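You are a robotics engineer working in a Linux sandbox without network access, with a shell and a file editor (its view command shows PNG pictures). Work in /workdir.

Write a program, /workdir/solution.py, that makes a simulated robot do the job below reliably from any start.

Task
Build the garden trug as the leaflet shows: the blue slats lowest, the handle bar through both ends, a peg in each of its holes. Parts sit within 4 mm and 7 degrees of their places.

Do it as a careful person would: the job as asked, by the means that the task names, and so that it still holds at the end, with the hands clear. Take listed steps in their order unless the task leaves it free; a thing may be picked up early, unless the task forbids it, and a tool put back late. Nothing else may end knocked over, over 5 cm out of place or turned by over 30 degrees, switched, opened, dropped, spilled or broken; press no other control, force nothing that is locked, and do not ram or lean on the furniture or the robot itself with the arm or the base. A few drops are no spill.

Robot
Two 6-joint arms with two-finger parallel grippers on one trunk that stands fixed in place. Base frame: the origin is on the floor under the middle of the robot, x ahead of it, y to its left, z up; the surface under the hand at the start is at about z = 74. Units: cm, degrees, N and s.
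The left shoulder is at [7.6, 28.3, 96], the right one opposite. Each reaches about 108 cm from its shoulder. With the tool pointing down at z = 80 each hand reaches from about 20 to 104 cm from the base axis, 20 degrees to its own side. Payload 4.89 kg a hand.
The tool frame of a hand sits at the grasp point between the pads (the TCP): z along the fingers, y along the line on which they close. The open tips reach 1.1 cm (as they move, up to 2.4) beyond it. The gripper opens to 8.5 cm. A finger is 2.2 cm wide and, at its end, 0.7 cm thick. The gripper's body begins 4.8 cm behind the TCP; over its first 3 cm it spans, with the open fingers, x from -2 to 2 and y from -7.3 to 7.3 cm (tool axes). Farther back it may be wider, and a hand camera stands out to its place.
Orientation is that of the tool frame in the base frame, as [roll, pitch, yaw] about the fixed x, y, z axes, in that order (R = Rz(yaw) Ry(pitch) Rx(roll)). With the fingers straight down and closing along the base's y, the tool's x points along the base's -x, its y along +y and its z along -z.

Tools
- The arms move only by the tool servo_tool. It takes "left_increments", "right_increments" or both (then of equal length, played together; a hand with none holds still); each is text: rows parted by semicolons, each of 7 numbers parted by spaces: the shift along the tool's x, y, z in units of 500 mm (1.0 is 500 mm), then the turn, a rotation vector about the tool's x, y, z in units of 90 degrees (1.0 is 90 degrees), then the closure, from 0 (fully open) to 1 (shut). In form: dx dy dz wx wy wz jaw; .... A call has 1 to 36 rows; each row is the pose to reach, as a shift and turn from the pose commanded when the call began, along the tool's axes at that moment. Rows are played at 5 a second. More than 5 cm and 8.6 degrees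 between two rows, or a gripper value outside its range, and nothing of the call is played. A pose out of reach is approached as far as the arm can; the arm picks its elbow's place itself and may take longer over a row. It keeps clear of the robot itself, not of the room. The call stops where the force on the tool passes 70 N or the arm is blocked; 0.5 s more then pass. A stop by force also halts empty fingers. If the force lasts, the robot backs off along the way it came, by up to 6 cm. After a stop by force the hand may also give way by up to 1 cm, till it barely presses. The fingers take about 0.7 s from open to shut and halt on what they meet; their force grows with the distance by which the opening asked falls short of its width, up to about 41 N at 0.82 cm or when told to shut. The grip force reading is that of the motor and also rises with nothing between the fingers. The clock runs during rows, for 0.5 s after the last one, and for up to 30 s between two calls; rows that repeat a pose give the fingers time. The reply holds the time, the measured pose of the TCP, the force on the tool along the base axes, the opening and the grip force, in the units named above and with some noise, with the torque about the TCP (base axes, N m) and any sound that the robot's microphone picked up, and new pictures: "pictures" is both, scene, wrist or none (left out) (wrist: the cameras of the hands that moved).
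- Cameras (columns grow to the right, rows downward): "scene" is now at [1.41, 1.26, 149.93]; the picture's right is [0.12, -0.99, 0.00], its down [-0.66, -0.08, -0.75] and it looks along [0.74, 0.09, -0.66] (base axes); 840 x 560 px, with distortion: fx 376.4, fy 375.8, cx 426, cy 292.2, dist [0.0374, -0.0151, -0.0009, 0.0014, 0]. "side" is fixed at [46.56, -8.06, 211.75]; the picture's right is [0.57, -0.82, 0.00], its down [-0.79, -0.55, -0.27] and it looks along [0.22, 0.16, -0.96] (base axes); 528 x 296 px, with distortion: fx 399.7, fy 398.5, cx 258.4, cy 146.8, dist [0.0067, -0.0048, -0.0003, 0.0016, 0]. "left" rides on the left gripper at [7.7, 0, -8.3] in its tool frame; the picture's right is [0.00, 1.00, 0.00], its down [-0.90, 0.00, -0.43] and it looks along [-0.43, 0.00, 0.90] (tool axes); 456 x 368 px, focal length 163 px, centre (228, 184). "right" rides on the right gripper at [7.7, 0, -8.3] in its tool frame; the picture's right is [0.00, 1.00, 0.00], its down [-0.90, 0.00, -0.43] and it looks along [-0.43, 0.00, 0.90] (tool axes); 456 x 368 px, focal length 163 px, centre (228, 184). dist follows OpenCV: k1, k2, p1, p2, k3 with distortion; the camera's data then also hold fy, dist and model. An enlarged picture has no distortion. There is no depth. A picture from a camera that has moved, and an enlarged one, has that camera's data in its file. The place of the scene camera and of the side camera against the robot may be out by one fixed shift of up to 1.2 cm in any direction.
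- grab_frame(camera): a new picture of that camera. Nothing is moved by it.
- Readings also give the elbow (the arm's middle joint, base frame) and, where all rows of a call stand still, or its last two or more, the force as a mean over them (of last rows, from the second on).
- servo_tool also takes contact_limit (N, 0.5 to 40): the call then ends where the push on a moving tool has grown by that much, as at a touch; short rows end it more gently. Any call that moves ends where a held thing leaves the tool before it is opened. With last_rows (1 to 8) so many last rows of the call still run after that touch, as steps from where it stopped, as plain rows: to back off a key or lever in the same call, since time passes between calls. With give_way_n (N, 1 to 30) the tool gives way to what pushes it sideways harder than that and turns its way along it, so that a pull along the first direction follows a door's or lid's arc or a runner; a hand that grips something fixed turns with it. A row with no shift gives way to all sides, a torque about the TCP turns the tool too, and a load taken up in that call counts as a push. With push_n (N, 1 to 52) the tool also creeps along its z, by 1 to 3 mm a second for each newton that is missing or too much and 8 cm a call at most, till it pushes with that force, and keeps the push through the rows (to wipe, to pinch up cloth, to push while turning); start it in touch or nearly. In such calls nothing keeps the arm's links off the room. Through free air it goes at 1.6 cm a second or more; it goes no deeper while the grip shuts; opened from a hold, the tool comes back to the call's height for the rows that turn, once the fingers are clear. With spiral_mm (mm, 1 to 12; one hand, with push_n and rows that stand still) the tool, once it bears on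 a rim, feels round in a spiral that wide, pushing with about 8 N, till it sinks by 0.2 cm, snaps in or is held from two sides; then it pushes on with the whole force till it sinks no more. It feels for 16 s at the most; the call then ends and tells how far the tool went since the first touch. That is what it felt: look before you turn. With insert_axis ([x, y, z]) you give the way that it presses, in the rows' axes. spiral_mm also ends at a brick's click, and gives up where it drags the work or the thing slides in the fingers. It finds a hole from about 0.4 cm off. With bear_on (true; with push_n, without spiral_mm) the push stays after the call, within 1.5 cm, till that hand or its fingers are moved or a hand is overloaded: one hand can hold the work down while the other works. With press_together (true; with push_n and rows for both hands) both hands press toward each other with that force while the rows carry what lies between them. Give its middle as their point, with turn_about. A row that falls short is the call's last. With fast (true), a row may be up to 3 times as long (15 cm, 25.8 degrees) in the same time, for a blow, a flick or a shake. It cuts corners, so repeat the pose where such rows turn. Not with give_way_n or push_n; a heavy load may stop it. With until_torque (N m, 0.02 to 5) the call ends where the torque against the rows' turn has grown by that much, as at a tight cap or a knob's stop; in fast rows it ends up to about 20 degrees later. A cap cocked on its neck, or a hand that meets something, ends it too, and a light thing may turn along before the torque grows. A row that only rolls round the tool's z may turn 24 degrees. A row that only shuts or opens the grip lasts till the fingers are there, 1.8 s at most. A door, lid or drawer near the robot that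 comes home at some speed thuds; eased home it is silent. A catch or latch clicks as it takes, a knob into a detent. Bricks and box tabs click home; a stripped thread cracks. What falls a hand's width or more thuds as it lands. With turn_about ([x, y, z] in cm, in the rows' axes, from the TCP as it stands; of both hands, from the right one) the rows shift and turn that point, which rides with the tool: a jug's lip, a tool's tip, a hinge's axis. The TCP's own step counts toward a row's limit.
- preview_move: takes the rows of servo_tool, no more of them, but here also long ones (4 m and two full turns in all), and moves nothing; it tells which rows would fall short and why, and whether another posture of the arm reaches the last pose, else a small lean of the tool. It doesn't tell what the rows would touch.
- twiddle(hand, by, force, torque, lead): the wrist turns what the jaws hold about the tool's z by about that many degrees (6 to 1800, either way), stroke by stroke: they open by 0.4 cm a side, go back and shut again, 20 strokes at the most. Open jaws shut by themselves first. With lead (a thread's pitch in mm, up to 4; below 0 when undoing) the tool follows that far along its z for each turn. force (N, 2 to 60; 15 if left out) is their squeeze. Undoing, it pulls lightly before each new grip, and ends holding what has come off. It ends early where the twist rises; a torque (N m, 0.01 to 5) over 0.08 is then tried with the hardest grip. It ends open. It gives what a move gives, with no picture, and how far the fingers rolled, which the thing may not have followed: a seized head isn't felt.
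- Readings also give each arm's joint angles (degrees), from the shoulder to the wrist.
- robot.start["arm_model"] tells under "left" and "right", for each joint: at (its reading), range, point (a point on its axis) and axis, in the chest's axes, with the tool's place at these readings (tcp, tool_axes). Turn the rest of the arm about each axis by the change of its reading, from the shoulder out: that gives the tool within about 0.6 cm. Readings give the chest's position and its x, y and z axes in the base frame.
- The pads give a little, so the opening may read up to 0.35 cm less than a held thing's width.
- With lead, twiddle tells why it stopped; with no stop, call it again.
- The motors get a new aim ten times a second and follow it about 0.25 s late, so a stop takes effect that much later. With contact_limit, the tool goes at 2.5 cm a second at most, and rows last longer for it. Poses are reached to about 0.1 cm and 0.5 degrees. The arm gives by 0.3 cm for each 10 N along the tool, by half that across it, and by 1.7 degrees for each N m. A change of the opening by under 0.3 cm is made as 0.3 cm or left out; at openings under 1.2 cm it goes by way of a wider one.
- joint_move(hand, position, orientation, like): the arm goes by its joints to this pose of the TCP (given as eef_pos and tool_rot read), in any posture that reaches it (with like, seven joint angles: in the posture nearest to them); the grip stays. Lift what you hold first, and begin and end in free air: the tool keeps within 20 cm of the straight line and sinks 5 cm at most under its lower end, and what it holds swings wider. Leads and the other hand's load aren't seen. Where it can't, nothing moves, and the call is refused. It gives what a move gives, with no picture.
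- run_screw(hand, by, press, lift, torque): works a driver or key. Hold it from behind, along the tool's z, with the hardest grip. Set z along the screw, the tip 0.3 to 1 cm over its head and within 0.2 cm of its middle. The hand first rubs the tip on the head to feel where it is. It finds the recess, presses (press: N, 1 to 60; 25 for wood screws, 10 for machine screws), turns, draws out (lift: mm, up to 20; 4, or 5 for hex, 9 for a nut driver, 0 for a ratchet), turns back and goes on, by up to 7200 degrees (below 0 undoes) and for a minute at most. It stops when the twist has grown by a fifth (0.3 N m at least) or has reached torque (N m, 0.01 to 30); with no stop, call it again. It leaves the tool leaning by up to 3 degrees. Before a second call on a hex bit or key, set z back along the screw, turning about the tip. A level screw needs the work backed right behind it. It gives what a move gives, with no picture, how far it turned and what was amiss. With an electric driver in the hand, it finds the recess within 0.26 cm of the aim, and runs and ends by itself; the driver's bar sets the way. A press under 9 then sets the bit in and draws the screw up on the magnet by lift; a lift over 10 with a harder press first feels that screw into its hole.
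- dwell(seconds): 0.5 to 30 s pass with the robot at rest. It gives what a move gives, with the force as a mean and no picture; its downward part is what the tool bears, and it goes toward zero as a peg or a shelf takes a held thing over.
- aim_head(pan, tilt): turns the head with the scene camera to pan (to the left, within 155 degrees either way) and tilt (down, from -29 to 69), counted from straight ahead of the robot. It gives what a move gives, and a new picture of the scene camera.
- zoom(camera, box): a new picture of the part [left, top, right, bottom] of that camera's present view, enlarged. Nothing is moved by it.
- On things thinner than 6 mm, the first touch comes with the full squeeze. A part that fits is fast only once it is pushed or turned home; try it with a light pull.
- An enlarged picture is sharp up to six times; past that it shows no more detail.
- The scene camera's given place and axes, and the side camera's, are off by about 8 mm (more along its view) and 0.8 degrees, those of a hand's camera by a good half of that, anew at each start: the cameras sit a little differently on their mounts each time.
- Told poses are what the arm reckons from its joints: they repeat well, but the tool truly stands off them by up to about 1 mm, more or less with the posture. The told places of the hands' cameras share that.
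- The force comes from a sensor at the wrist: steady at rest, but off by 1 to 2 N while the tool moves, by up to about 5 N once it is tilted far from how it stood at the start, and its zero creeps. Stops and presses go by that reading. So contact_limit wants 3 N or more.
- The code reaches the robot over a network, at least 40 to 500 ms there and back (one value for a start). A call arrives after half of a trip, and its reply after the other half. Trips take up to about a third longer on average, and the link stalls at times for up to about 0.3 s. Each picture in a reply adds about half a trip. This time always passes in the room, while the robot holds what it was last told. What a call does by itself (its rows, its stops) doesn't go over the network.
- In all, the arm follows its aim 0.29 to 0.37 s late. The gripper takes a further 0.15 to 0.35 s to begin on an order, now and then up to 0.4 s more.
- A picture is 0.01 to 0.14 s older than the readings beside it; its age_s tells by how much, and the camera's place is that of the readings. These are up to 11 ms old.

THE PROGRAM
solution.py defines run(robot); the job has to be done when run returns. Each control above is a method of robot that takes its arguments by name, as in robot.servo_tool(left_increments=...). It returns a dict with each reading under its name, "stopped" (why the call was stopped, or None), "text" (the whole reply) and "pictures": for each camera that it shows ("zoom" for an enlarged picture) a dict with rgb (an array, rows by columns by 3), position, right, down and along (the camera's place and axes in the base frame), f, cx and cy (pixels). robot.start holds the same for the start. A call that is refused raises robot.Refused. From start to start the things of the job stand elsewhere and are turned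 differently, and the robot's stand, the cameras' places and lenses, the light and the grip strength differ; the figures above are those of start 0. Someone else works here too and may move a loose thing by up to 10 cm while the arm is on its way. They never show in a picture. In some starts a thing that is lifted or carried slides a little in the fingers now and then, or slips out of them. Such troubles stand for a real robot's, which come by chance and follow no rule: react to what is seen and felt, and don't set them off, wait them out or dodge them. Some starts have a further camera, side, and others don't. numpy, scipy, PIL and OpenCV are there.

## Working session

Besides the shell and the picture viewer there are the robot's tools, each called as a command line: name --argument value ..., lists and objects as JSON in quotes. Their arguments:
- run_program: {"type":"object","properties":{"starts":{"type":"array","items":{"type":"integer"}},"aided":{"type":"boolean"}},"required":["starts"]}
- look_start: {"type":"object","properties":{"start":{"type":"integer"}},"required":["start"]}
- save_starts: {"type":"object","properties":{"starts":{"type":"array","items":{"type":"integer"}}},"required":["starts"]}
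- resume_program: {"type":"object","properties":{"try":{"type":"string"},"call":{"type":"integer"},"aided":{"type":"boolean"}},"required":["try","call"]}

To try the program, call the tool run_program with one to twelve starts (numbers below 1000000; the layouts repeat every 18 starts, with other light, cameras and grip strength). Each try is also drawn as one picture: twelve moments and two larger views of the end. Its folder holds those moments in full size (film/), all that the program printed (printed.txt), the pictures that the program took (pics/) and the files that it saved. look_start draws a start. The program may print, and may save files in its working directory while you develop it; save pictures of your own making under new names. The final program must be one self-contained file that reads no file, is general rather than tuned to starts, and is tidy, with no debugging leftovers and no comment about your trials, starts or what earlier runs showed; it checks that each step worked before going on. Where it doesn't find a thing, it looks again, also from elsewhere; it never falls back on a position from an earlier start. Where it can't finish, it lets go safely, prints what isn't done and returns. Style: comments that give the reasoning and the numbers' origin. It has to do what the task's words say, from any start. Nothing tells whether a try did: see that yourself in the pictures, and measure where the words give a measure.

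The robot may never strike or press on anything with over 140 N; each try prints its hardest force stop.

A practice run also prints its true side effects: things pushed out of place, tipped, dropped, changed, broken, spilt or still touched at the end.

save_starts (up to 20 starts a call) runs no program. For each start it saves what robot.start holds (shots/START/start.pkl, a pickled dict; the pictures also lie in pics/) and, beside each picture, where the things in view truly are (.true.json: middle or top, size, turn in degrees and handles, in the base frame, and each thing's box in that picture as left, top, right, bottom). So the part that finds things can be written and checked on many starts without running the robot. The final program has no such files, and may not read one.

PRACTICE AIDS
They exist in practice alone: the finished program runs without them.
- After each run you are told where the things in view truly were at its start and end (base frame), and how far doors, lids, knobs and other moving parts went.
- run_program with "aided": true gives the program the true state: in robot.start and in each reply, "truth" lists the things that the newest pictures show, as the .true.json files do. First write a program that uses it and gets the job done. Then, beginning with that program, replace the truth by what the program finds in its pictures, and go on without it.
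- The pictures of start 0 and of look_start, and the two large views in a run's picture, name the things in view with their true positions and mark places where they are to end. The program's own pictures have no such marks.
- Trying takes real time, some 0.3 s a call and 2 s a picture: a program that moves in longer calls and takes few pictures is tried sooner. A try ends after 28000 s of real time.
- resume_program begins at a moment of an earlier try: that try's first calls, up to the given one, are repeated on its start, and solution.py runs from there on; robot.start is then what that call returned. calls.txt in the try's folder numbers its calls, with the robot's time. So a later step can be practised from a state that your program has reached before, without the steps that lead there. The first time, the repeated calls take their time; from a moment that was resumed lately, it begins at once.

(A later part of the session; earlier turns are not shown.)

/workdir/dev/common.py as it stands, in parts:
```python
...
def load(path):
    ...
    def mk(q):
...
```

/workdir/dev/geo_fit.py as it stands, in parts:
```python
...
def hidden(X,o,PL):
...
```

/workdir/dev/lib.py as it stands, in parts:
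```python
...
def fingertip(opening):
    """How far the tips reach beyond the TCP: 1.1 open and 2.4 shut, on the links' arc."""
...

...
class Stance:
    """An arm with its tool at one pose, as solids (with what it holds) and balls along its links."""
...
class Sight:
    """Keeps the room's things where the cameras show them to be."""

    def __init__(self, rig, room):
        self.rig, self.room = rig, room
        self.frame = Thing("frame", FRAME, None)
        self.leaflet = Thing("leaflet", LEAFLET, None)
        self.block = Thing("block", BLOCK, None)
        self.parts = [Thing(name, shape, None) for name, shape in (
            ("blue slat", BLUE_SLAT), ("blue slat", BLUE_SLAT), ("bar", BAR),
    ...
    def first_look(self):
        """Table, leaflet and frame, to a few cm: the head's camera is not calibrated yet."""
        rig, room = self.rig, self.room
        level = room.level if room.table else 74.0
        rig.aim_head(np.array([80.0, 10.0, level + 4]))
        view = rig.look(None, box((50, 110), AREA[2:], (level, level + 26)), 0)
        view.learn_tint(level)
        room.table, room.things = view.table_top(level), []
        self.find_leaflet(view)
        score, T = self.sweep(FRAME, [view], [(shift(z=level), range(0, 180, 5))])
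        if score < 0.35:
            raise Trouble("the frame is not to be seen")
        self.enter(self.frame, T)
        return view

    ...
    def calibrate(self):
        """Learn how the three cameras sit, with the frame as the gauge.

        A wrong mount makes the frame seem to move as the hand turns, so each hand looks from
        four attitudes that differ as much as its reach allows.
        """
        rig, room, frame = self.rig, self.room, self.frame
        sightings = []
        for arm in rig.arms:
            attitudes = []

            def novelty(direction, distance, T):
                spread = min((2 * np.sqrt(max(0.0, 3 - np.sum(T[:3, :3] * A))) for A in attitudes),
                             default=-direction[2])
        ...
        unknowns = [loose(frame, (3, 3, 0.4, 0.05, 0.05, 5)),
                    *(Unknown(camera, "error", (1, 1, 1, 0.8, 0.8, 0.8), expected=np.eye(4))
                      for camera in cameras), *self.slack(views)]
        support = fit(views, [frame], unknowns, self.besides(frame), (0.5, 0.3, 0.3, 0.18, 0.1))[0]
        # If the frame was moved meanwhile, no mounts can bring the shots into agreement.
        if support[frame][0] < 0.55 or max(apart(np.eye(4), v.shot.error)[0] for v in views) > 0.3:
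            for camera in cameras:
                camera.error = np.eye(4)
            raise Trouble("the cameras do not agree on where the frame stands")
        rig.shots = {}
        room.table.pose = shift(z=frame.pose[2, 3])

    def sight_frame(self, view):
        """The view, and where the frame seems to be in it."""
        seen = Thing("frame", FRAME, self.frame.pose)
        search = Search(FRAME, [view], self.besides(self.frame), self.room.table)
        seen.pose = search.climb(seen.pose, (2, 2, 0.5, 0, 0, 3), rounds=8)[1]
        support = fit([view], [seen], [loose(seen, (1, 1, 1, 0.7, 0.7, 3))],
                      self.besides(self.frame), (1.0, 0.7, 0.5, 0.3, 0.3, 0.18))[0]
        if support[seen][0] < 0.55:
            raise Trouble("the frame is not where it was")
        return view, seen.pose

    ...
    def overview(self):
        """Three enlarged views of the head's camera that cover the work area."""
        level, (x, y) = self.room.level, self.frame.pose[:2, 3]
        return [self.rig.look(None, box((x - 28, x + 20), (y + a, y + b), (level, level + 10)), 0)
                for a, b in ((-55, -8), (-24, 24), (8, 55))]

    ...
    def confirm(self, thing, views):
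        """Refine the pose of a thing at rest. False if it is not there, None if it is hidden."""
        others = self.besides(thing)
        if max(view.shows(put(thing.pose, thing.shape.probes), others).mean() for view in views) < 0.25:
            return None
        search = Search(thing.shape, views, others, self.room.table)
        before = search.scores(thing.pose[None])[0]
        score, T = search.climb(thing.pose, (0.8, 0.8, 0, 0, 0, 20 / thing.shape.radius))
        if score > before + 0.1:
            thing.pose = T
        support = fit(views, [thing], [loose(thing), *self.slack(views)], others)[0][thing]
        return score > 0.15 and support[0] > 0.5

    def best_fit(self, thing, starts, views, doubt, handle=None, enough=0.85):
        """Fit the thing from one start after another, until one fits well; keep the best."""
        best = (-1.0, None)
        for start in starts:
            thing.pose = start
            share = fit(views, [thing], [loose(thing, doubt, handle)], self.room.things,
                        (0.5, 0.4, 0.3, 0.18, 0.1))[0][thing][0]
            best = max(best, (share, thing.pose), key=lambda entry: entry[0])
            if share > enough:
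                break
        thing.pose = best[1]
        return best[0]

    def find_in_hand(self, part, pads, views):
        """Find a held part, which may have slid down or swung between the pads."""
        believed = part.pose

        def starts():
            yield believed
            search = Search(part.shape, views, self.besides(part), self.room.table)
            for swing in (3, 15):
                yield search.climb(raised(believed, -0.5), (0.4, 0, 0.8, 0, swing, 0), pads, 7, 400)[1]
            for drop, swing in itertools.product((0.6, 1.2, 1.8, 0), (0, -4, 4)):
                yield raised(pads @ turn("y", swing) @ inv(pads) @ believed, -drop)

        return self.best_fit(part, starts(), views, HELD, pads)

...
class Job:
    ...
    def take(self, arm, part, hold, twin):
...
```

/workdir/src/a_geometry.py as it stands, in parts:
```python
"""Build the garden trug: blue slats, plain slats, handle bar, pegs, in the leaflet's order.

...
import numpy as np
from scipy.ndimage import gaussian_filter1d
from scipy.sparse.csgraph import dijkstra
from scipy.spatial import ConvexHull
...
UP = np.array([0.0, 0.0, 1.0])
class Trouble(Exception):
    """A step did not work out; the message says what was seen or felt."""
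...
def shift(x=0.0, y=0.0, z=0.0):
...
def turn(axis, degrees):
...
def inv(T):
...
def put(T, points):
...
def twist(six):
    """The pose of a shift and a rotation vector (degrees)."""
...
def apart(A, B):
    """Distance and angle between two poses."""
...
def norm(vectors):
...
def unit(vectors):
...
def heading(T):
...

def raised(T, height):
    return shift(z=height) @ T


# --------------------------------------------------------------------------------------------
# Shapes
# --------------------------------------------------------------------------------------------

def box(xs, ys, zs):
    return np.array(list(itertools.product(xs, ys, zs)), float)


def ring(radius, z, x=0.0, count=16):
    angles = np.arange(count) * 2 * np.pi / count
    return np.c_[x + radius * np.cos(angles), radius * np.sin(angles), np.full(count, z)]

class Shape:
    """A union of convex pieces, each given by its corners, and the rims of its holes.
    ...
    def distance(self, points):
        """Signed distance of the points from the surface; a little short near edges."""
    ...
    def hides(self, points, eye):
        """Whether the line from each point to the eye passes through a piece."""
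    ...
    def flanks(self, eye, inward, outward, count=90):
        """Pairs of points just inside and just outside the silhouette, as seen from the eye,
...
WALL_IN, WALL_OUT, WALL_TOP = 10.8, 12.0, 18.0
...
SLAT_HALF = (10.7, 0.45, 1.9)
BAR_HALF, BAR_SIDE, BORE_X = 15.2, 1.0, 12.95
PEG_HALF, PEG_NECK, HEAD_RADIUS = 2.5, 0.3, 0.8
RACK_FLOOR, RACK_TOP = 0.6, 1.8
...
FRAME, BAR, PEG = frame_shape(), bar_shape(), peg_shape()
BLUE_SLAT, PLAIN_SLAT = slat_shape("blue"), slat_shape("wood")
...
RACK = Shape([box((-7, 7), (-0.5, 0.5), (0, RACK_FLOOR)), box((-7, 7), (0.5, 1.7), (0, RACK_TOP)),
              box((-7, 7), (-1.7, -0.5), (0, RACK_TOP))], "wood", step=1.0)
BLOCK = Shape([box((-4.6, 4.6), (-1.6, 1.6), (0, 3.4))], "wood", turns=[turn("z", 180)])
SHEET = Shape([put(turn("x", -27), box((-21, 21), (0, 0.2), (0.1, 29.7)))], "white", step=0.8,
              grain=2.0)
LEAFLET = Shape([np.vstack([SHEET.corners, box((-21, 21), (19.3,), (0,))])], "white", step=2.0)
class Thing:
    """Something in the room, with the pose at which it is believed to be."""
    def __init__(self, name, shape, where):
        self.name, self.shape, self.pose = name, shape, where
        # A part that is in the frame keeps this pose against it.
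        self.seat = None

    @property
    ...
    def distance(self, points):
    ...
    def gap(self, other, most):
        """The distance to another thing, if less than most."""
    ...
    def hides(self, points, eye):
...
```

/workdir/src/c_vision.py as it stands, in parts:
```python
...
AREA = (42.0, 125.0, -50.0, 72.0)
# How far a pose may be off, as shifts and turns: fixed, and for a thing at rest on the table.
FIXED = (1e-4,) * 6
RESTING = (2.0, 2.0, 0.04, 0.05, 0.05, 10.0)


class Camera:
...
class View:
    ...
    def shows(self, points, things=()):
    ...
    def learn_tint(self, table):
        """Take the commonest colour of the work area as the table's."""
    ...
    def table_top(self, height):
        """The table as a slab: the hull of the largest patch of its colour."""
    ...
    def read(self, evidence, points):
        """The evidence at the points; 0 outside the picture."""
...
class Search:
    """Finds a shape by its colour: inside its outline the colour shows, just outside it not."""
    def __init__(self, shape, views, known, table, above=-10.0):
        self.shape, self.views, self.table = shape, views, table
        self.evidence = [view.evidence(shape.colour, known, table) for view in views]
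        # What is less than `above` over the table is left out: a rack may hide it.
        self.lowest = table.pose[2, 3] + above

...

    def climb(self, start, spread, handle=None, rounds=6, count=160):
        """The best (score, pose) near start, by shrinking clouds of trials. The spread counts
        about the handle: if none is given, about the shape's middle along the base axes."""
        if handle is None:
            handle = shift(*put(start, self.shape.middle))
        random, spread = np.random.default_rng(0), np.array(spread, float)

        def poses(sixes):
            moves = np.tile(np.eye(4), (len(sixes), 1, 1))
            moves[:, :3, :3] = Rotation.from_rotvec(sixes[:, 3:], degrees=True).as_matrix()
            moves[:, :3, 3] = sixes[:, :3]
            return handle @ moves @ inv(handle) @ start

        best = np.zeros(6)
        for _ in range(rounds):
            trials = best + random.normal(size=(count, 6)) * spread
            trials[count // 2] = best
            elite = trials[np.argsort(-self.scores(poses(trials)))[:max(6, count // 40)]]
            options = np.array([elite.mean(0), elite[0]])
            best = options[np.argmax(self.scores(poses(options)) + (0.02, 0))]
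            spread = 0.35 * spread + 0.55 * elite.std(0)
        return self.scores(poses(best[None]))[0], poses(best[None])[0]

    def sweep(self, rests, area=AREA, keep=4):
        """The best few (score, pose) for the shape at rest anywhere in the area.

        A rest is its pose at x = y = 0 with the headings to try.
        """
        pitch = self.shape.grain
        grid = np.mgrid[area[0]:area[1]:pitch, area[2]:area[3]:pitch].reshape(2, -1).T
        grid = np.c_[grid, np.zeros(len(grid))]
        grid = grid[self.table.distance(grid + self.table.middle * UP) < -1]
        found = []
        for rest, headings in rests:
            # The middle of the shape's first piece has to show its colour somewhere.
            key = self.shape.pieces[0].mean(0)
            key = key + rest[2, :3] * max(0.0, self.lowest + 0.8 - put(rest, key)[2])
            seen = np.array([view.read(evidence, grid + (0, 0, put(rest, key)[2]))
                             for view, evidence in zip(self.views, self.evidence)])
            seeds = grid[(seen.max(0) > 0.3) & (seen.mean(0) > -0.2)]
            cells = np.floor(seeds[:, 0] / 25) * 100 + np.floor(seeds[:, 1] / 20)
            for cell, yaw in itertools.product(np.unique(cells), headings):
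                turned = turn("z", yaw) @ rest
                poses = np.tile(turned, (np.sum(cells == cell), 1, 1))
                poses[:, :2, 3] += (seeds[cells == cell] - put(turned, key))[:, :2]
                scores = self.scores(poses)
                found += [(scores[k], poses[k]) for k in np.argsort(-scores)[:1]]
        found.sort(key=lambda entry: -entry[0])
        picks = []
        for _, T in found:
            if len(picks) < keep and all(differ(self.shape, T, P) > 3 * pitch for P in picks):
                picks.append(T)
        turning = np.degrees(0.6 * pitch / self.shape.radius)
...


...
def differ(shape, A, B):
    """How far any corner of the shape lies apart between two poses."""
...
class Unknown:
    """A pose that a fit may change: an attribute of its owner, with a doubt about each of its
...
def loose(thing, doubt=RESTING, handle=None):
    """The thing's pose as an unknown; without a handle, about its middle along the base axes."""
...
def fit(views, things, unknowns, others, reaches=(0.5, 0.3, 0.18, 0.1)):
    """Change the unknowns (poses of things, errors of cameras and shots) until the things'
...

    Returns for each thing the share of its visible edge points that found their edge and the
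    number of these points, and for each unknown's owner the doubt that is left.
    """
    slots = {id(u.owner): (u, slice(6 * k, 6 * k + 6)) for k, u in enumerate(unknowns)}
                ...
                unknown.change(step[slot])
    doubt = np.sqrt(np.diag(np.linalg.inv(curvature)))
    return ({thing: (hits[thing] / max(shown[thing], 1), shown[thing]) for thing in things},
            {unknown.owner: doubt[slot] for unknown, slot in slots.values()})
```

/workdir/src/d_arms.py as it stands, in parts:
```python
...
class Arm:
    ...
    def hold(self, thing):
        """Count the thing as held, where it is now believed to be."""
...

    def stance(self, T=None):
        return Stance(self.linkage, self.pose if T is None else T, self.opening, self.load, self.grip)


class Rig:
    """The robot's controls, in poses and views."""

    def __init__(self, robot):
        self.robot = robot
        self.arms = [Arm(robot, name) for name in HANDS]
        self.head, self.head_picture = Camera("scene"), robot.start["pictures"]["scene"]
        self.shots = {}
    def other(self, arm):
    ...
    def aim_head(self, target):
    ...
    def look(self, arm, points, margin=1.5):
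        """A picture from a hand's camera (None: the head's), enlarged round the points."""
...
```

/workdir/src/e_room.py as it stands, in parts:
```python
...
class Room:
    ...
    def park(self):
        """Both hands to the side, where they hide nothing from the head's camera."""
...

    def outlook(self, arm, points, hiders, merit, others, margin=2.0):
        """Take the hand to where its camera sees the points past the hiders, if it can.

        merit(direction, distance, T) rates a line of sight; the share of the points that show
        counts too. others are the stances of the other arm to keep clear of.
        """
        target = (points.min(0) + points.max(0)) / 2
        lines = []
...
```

View /workdir/tmp/a.jpg

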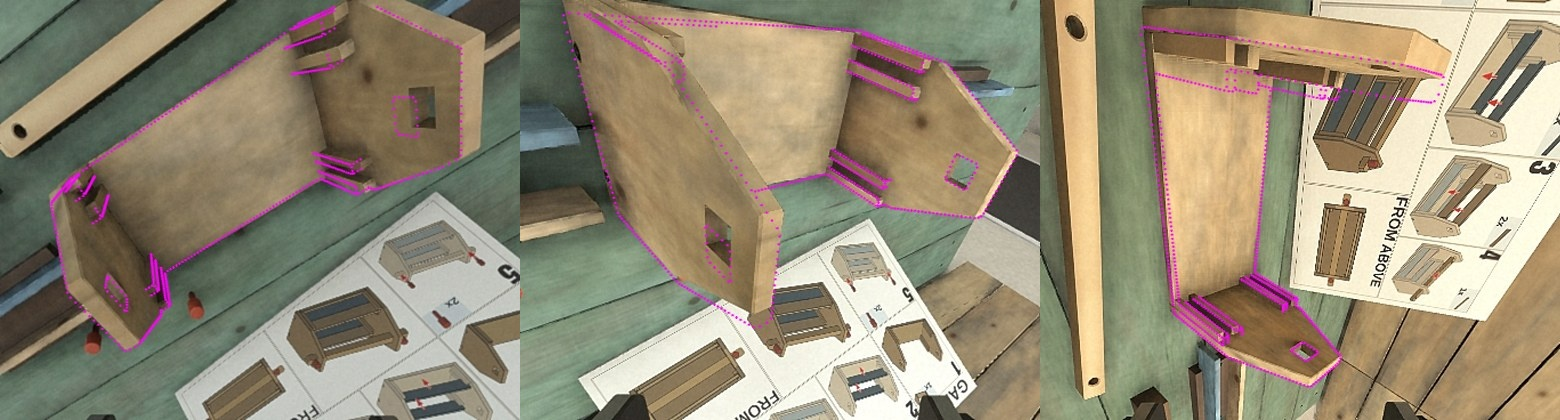

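```bash
cd /workdir && cp -r src tmp/src_v1 && python3 - <<'E'
import re
def sub(path, old, new, count=1):
    s=open(path).read()
    assert s.count(old)>=1,(path,old)
    assert count!=1 or s.count(old)==1,(path,old,s.count(old))
    open(path,'w').write(s.replace(old,new))
a,c,d,e='src/a_geometry.py','src/c_vision.py','src/d_arms.py','src/e_room.py'
sub(a,"from scipy.ndimage import gaussian_filter1d\n","from scipy.ndimage import gaussian_filter1d, label\n")
sub(a,'''def raised(T, height):
    return shift(z=height) @ T
''','''def raised(T, height):
    return shift(z=height) @ T


def swing(start, end):
    """The shortest turn that takes one direction to another."""
    axis = np.cross(start, end)
    return twist(np.r_[0, 0, 0, unit(axis) * np.degrees(np.arctan2(norm(axis), start @ end))])


def spanned(x, y):
    """The attitude with this x axis, and its y axis as near to that y as can be."""
    z = unit(np.cross(x, y))
    return pose(np.c_[unit(x), np.cross(z, unit(x)), z])
''')
sub(c,'''RESTING = (2.0, 2.0, 0.04, 0.05, 0.05, 10.0)
''','''RESTING = (2.0, 2.0, 0.04, 0.05, 0.05, 10.0)
FREE = (1.0, 1.0, 1.0, 10.0, 10.0, 10.0)
''')
sub(c,'''# How far a pose may be off, as shifts and turns: fixed, and for a thing at rest on the table.
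FIXED = (1e-4,) * 6
''','''# How far a pose may be off, as shifts and turns: for a thing that stands square on the table,
# and for one that may lie any way.
''')
sub(c,'''        self.shape, self.views, self.table = shape, views, table
''','''        self.shape, self.views, self.known, self.table = shape, views, known, table
''')
sub(c,'''    def climb(self, start, spread,''','''    def lack(self, T):
        """The share of the shape's outline at which its colour is plainly missing."""
        missing, total = 0.0, 1e-9
        for view, evidence in zip(self.views, self.evidence):
            eye = put(inv(T), view.shot.pose[:3, 3])
            inner, _, weights = self.shape.flanks(eye, 0.45 * self.shape.grain, self.shape.grain)
            seen = view.read(evidence, put(T, inner))
            missing += weights @ (seen < -0.6)
            total += weights @ view.shows(put(T, inner))
        return missing / total

    def clouds(self, spot, half=24.0, pitch=0.4):
        """The clouds of points round the spot that could belong to the shape, the largest
        first: its colour shows there from at least two places, and is missing from hardly any."""
        grid = np.mgrid[-half:half:pitch, -half:half:pitch, pitch / 2:WALL_TOP + 4:pitch]
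        points = grid.reshape(3, -1).T + (*spot[:2], self.table.pose[2, 3])
        votes = np.zeros(len(points))
        for view, evidence in zip(self.views, self.evidence):
            seen = view.read(evidence, points)
            votes += (seen > 0.3) - 3.0 * (seen < -0.3)
        solid = votes >= 2
        for thing in self.known:
            # The leaflet's drawings have the colours of the parts.
            solid[solid] = thing.distance(points[solid]) > (1.0 if thing.shape is LEAFLET else 0)
        labels = label(solid.reshape(grid.shape[1:]), np.ones((3, 3, 3)))[0].ravel()
        sizes = np.bincount(labels[solid], votes[solid], 1)
        return [points[labels == k] for k in np.argsort(-sizes)[:3] if sizes[k] > 30]

    def poses_in(self, cloud):
        """(score, pose) for the shape laid along a cloud of points, the best first."""
        middle = cloud.mean(0)
        axis = np.linalg.eigh(np.cov(cloud.T))[1][:, 2]
        if self.shape is PEG:
            level = [(np.cos(angle), np.sin(angle), 0) for angle in np.arange(8) * np.pi / 4]
            starts = [shift(*middle) @ swing(UP, np.array(head)) @ shift(z=-0.8)
                      for head in (axis, -axis, UP, (1e-3, 0, -1), *level)]
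            spread = (0.4, 0.4, 0.5, 12, 12, 0)
        else:
            # If a stretch of it is hidden, either end of the cloud may be an end of the part.
            low, high = np.percentile((cloud - middle) @ axis, (1, 99))
            slides = {round(low + self.shape.half[0]), round(high - self.shape.half[0])}
            along = shift(*middle) @ spanned(axis, np.cross(UP, axis) + 1e-6)
            starts = [along @ shift(slide) @ turn("x", roll)
                      for slide in slides for roll in range(0, 180, 30)]
            spread = (1.2, 0.5, 0.5, 10, 3, 3)
        return sorted((self.climb(start, spread, start) for start in starts),
                      key=lambda entry: -entry[0])

    def climb(self, start, spread,''')
sub(c,'''    def sweep(self, rests, area=AREA, keep=4):
        """The best few (score, pose) for the shape at rest anywhere in the area.

        A rest is its pose at x = y = 0 with the headings to try.
        """
''','''    def sweep(self, height, headings, area=AREA, keep=4):
        """The best few (score, pose) for the shape upright, with its origin at that height over
        the table, anywhere in the area."""
''')
s=open(c).read()
i=s.index("        found = []\n        for rest, headings in rests:");j=s.index("        found.sort(key=lambda entry: -entry[0])")
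s=s[:i]+'''        # The middle of the shape's first piece has to show its colour somewhere.
        rest, key = raised(self.table.pose, height), self.shape.pieces[0].mean(0)
        key[2] = max(key[2], self.lowest + 0.8 - rest[2, 3])
        grid[:, 2] = put(rest, key)[2]
        seen = np.array([view.read(evidence, grid)
                         for view, evidence in zip(self.views, self.evidence)])
        seeds = grid[(seen.max(0) > 0.3) & (seen.mean(0) > -0.2)]
        for leaflet in (thing for thing in self.known if thing.shape is LEAFLET):
            seeds = seeds[~leaflet.hides(seeds, self.views[0].shot.pose[:3, 3])]
        cells, found = np.floor(seeds[:, 0] / 25) * 100 + np.floor(seeds[:, 1] / 20), []
        for cell, yaw in itertools.product(np.unique(cells), headings):
            turned = turn("z", yaw) @ rest
            poses = np.tile(turned, (np.sum(cells == cell), 1, 1))
            poses[:, :2, 3] += (seeds[cells == cell] - put(turned, key))[:, :2]
            scores = self.scores(poses)
            found.append((scores.max(), poses[scores.argmax()]))
'''+s[j:]
open(c,'w').write(s)
sub(d,'''    def stance(self, T=None):
        return Stance(self.linkage, self.pose if T is None else T, self.opening, self.load, self.grip)
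''','''    def stance(self, T=None):
        """The arm with its load at a pose; with none given, the bare arm as it stands."""
        if T is None:
            return Stance(self.linkage, self.pose, self.opening)
        return Stance(self.linkage, T, self.opening, self.load, self.grip)

    @property
    def pads(self):
        """The middle of the pads' last 2 cm, about which a held part can swing."""
        return self.pose @ shift(z=fingertip(self.opening) - 1)
''')
E
cat > src/f_sight.py <<'E'


# --------------------------------------------------------------------------------------------
# Finding the things
# --------------------------------------------------------------------------------------------

# How far one shot may be off once its camera is calibrated: the arm's own error is up to 1 mm.
SLACK = (0.04, 0.04, 0.04, 0.06, 0.06, 0.06)
# How far a held part may be off, in the tool's axes: flat pads let it slide and turn only in
# their plane.
HELD = (0.4, 0.04, 0.4, 0.4, 3.0, 0.3)
SLAT_IN_RACK = RACK_FLOOR + SLAT_HALF[2]
# A model that lies right finds nine tenths of its edge points in a picture; one that has locked
# on to the wrong edges, a board's thickness off, finds two thirds at best.
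GOOD_FIT, FAIR_FIT = 0.85, 0.65


class Part(Thing):
    """A part of the trug. In the frame it keeps its seat, a pose against the frame. While it is
    lost it has no pose; its clue is then the last one that it had."""

    def __init__(self, name, shape):
        super().__init__(name, shape, None)
        self.seat, self.clue, self.doubt = None, None, RESTING


class Sight:
    """Keeps the room's things where the cameras show them to be."""

    def __init__(self, rig, room):
        self.rig, self.room = rig, room
        self.frame = Thing("frame", FRAME, None)
        self.leaflet = Thing("leaflet", LEAFLET, None)
        self.block = Thing("block", BLOCK, None)
        self.parts = [Part(name, shape) for name, shape in (
            ("blue slat", BLUE_SLAT), ("blue slat", BLUE_SLAT), ("bar", BAR),
            ("plain slat", PLAIN_SLAT), ("plain slat", PLAIN_SLAT), ("peg", PEG), ("peg", PEG))]

    def besides(self, *things):
        return [thing for thing in self.room.things if thing not in things]

    def search(self, thing, views, above=-10.0):
        return Search(thing.shape, views, self.besides(thing), self.room.table, above)

    def enter(self, thing, T):
        thing.pose = T
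        self.room.things = self.besides(thing) + [thing]

    def forget(self, *things):
        self.room.things = self.besides(*things)
        for thing in things:
            thing.pose = None

    def lose(self, part):
        part.clue, part.seat = part.pose, None
        self.forget(part)

    def follow_frame(self):
        for part in self.parts:
            if part.seat is not None:
                part.pose = self.frame.pose @ part.seat

    def best_fit(self, thing, starts, views, doubt, handle=None, reaches=(0.5, 0.4, 0.3, 0.18, 0.1)):
        """Fit the thing from one start after another, until one fits well; keep the best."""
        best = (-1.0, None)
        for start in starts:
            thing.pose = start
            share = fit(views, [thing], [loose(thing, doubt, handle)], self.room.things, reaches)[thing]
            best = max(best, (share, thing.pose), key=lambda entry: entry[0])
            if share > GOOD_FIT:
                break
        thing.pose = best[1]
        return best[0]

    @staticmethod
    def slack(views):
        return [Unknown(shot, "error", SLACK, expected=np.eye(4))
                for shot in dict.fromkeys(view.shot for view in views)]

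    # ---- the first look round

    def first_look(self):
        """Table, leaflet and frame, as well as the head's camera is calibrated by now."""
        rig, room = self.rig, self.room
        level = room.level if room.table else 74.0
        rig.aim_head(np.array([80.0, 10.0, level + 4]))
        view = rig.look(None, box((50, 110), AREA[2:], (level, level + 26)), 0)
        view.learn_tint(level)
        room.table, room.things = view.table_top(level), []
        sheet = Thing("sheet", SHEET, None)
        for score, sheet.pose in self.search(sheet, [view]).sweep(0, range(-140, -39, 5))[:1]:
            if score > 0.5:
                fit([view], [sheet], [loose(sheet)], [], (1.0, 0.6, 0.3))
                self.enter(self.leaflet, sheet.pose)
        found = self.search(self.frame, [view]).sweep(0, range(0, 180, 5))
        if not found or found[0][0] < 0.35:
            raise Trouble("the frame is not to be seen")
        self.enter(self.frame, found[0][1])

    def calibrate(self):
        """Learn how the three cameras sit, with the frame as the gauge.

        A wrong mount makes the frame seem to move as the hand turns, so each hand looks from
        four attitudes that differ as much as its reach allows.
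        """
        rig, room, frame = self.rig, self.room, self.frame
        sightings = []
        for arm in rig.arms:
            attitudes = []

            def novelty(direction, distance, T):
                spread = min((2 * np.sqrt(max(0.0, 3 - np.sum(T[:3, :3] * A))) for A in attitudes),
                             default=-direction[2])
                slant = norm(direction[:2]) if attitudes else 0.0
                return min(spread, 2.2) + slant / 2 - abs(distance - 29) / 15

            for _ in range(4):
                if not room.outlook(arm, frame.corners, self.besides(frame), novelty, margin=3.0):
                    break
                attitudes.append(arm.pose[:3, :3])
                if arm.camera.tint is None:
                    rig.look(arm, frame.corners, 99).learn_tint(room.level)
                sightings.append(self.sight_frame(rig.look(arm, frame.corners, 3.0)))
            room.park()
        sightings.append(self.sight_frame(rig.look(None, frame.corners, 4.0)))
        views, first = [view for view, _ in sightings], sightings[0][1]
        frame.pose = shift(*first[:2, 3], room.level) @ turn("z", heading(first))
        for view, seen in sightings:
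            view.shot.error = inv(view.shot.pose) @ frame.pose @ inv(seen) @ view.shot.pose
        cameras = dict.fromkeys(view.shot.camera for view in views)
        unknowns = [loose(frame, (3, 3, 0.4, 0.05, 0.05, 5)),
                    *(Unknown(camera, "error", (1, 1, 1, 0.8, 0.8, 0.8), expected=np.eye(4))
                      for camera in cameras), *self.slack(views)]
        share = fit(views, [frame], unknowns, room.things, (0.5, 0.3, 0.3, 0.18, 0.1))[frame]
        # If the frame was moved meanwhile, no mounts can bring the shots into agreement.
        if share < FAIR_FIT or max(norm(view.shot.error[:3, 3]) for view in views) > 0.3:
            for camera in cameras:
                camera.error = np.eye(4)
            raise Trouble("the cameras do not agree on where the frame stands")
        rig.shots = {}
        room.table.pose = shift(z=frame.pose[2, 3])

    def sight_frame(self, view):
        """The view, and where the frame seems to be in it."""
        frame, believed = self.frame, self.frame.pose
        rough = self.search(frame, [view]).climb(believed, (2, 2, 0.5, 0, 0, 3), rounds=8)[1]
        # A wall's two faces are easily mixed up, so further starts lie that far round the first.
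        jolts = [np.zeros(6), *np.random.default_rng(0).normal(size=(30, 6)) * (1, 1, 1, 0, 0, 2)]
        share = self.best_fit(frame, (rough @ twist(jolt) for jolt in jolts), [view],
                              (1, 1, 1, 0.7, 0.7, 3), reaches=(1.0, 0.7, 0.5, 0.3, 0.3, 0.18))
        seen, frame.pose = frame.pose, believed
        if share < FAIR_FIT:
            raise Trouble("the frame is not where it was")
        return view, seen

    def overview(self):
        """Three enlarged views of the head's camera that cover the work area."""
        level, (x, y) = self.room.level, self.frame.pose[:2, 3]
        return [self.rig.look(None, box((x - 28, x + 20), (y + a, y + b), (level, level + 10)), 0)
                for a, b in ((-55, -8), (-24, 24), (8, 55))]

    def take_stock(self):
        """Find the things as they are laid out: slats in racks, the rest square on the table."""
        views = self.overview()
        if not self.confirm(self.frame, views):
            raise Trouble("the frame is not where it was")
        for thing in (*self.parts, self.block):
            # The height of its origin, and the step in which headings are tried.
            height, step = {PEG: (PEG_HALF, 180), BAR: (BAR_SIDE, 3), BLOCK: (0, 10)}.get(
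                thing.shape, (SLAT_IN_RACK, 4))
            racked = height == SLAT_IN_RACK and thing.shape is not PEG
            search = self.search(thing, views, RACK_TOP + 0.2 if racked else -10.0)
            rack = Thing("rack", RACK, None)
            for score, T in search.sweep(height, range(0, 180, step)):
                if score < (0.3 if thing.shape is PEG else 0.55):
                    break
                self.enter(thing, T)
                if racked:
                    self.enter(rack, raised(T, -SLAT_IN_RACK))
                if fit(views, [thing], [loose(thing)], self.room.things)[thing] > FAIR_FIT:
                    rack.pose = raised(thing.pose, -SLAT_IN_RACK)
                    break
                self.forget(thing, rack)

    # ---- keeping track

    def confirm(self, thing, views, doubt=RESTING):
        """Refine the pose of a thing at rest. False if it is not there, None if it is hidden."""
        believed, others = thing.pose, self.besides(thing)
        probes = put(believed, thing.shape.probes)
        if max(view.shows(probes, others).mean() for view in views) < 0.25:
            return None
        share = fit(views, [thing], [loose(thing, doubt), *self.slack(views)], others)[thing]
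        # A long part that was moved along itself still has most of its edges in place, but
        # one end of the model then sticks out.
        if share > FAIR_FIT and self.search(thing, views).lack(thing.pose) < 0.12:
            return True
        thing.pose = believed
        return False

    def find_in_hand(self, arm, views):
        """Find a held part, which may have slid down or swung between the pads."""
        part, pads, believed = arm.load, arm.pads, arm.load.pose

        def starts():
            yield believed
            search = self.search(part, views)
            for angle in (3, 15):
                yield search.climb(raised(believed, -0.5), (0.4, 0, 0.8, 0, angle, 0), pads, 7, 400)[1]
            for drop, angle in itertools.product((0.6, 1.2, 1.8, 0), (0, -4, 4)):
                yield raised(pads @ turn("y", angle) @ inv(pads) @ believed, -drop)

        if self.best_fit(part, starts(), views, HELD, pads) < 0.5:
            part.pose = believed
            raise Trouble(f"the {part.name} does not show in the hand")
        arm.hold(part)

    def check_frame(self, views):
        """Make sure of the frame. If it has been moved, find it again, with the parts in it."""
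        frame, believed = self.frame, self.frame.pose
        if self.confirm(frame, views) is False:
            inside = [part for part in self.parts if part.seat is not None]
            whole = Shape(FRAME.pieces + [put(part.seat, piece) for part in inside
                                          for piece in part.shape.pieces], "parts", grain=1.2)
            (x, y), yaw, views = believed[:2, 3], round(heading(believed)), self.overview()
            search = Search(whole, views, self.besides(frame, *inside), self.room.table)
            for _, frame.pose in search.sweep(0, range(yaw - 40, yaw + 41, 5),
                                              (x - 16, x + 16, y - 16, y + 16)):
                self.follow_frame()
                if fit(views, [frame], [loose(frame)], self.room.things)[frame] > FAIR_FIT:
                    break
            else:
                frame.pose = believed
                self.follow_frame()
                raise Trouble("the frame is not to be seen")
        self.follow_frame()
        return differ(FRAME, frame.pose, believed) < 1.0

    def review(self):
        """With the arms parked, check the frame and the parts that still lie about."""
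        views = self.overview()
        self.check_frame(views)
        for part in self.parts:
            if part.pose is not None and part.seat is None and self.confirm(part, views) is False:
                self.lose(part)

    # ---- looking for what is lost

    def survey(self, spot):
        """Views of a spot from the head and from two places of each hand, all far apart."""
        rig, room = self.rig, self.room
        near, wide = (box((-half, half), (-half, half), (0, 3)) + (*spot[:2], room.level)
                      for half in (8, 18))
        views = [rig.look(None, wide)]
        gazes = [unit(near.mean(0) - views[0].shot.pose[:3, 3])]

        def novelty(direction, distance, T):
            return 2 * min(norm(direction - gaze) for gaze in gazes) - abs(distance - 29) / 20

        for arm in rig.arms:
            for _ in range(2):
                if room.outlook(arm, near, room.things, novelty, margin=3.0):
                    views.append(rig.look(arm, wide))
                    gazes.append(arm.pose[:3, 2])
            room.park()
        return views

    def recognise(self, part, views, spot, hints):
        """Look in the views for a part in any attitude, round the spot and at the hinted poses."""
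        search, best = self.search(part, views), (0.0, None)
        starts = list(hints)
        for cloud in search.clouds(spot):
            starts += [T for score, T in search.poses_in(cloud)[:4] if score > 0.1]
        for start in starts:
            share = self.best_fit(part, [start], views, FREE, reaches=(0.7, 0.5, 0.3, 0.3, 0.18, 0.1))
            solid = min(part.gap(thing, 0.0) for thing in (self.room.table, *self.room.things))
            if share > FAIR_FIT and solid > -0.4 and search.lack(part.pose) < 0.12:
                merit = share + search.scores(part.pose[None])[0] / 2
                best = max(best, (merit, part.pose), key=lambda entry: entry[0])
        part.pose = None
        if best[1] is not None:
            self.enter(part, best[1])
            part.doubt = FREE

    def hunt(self, part, hints=()):
        """Look for a lost part with all cameras: first where it was last, then behind the
        frame, which hides much from the head, then all over the table."""
        x, y = self.frame.pose[:2, 3]
        spots = [] if part.clue is None else [part.clue[:3, 3]]
        spots += [(x + a, y + b) for a, b in ((9, 0), (5, -28), (5, 28), (-16, -14), (-16, 18))]
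        for spot in spots:
            self.recognise(part, self.survey(spot), spot, hints)
            if part.pose is not None:
                return True
        return False
E
python3 - <<'E'
def sub(path, old, new):
    s=open(path).read(); assert s.count(old)==1,(path,old,s.count(old)); open(path,'w').write(s.replace(old,new))
a,c,e='/workdir/src/a_geometry.py','/workdir/src/c_vision.py','/workdir/src/e_room.py'
sub(a,'''        # A part that is in the frame keeps this pose against it.
        self.seat = None
''','')
sub(c,'''    Returns for each thing the share of its visible edge points that found their edge and the
    number of these points, and for each unknown's owner the doubt that is left.
''','''    Returns for each thing the share of its visible edge points that found their edge.
''')
sub(c,'''    doubt = np.sqrt(np.diag(np.linalg.inv(curvature)))
    return ({thing: (hits[thing] / max(shown[thing], 1), shown[thing]) for thing in things},
            {unknown.owner: doubt[slot] for unknown, slot in slots.values()})
''','''    return {thing: hits[thing] / max(shown[thing], 10) for thing in things}
''')
sub(e,'''    def outlook(self, arm, points, hiders, merit, others, margin=2.0):''','''    def outlook(self, arm, points, hiders, merit, others=(), margin=2.0):''')
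sub(e,'''        counts too. others are the stances of the other arm to keep clear of.
        """
''','''        counts too. others are the stances that the other arm is going to take.
        """
        others = [*others, self.rig.other(arm).stance()]
''')
E
grep -n "solid = min" src/f_sight.py
```

```text
276:            solid = min(part.gap(thing, 0.0) for thing in (self.room.table, *self.room.things))
```

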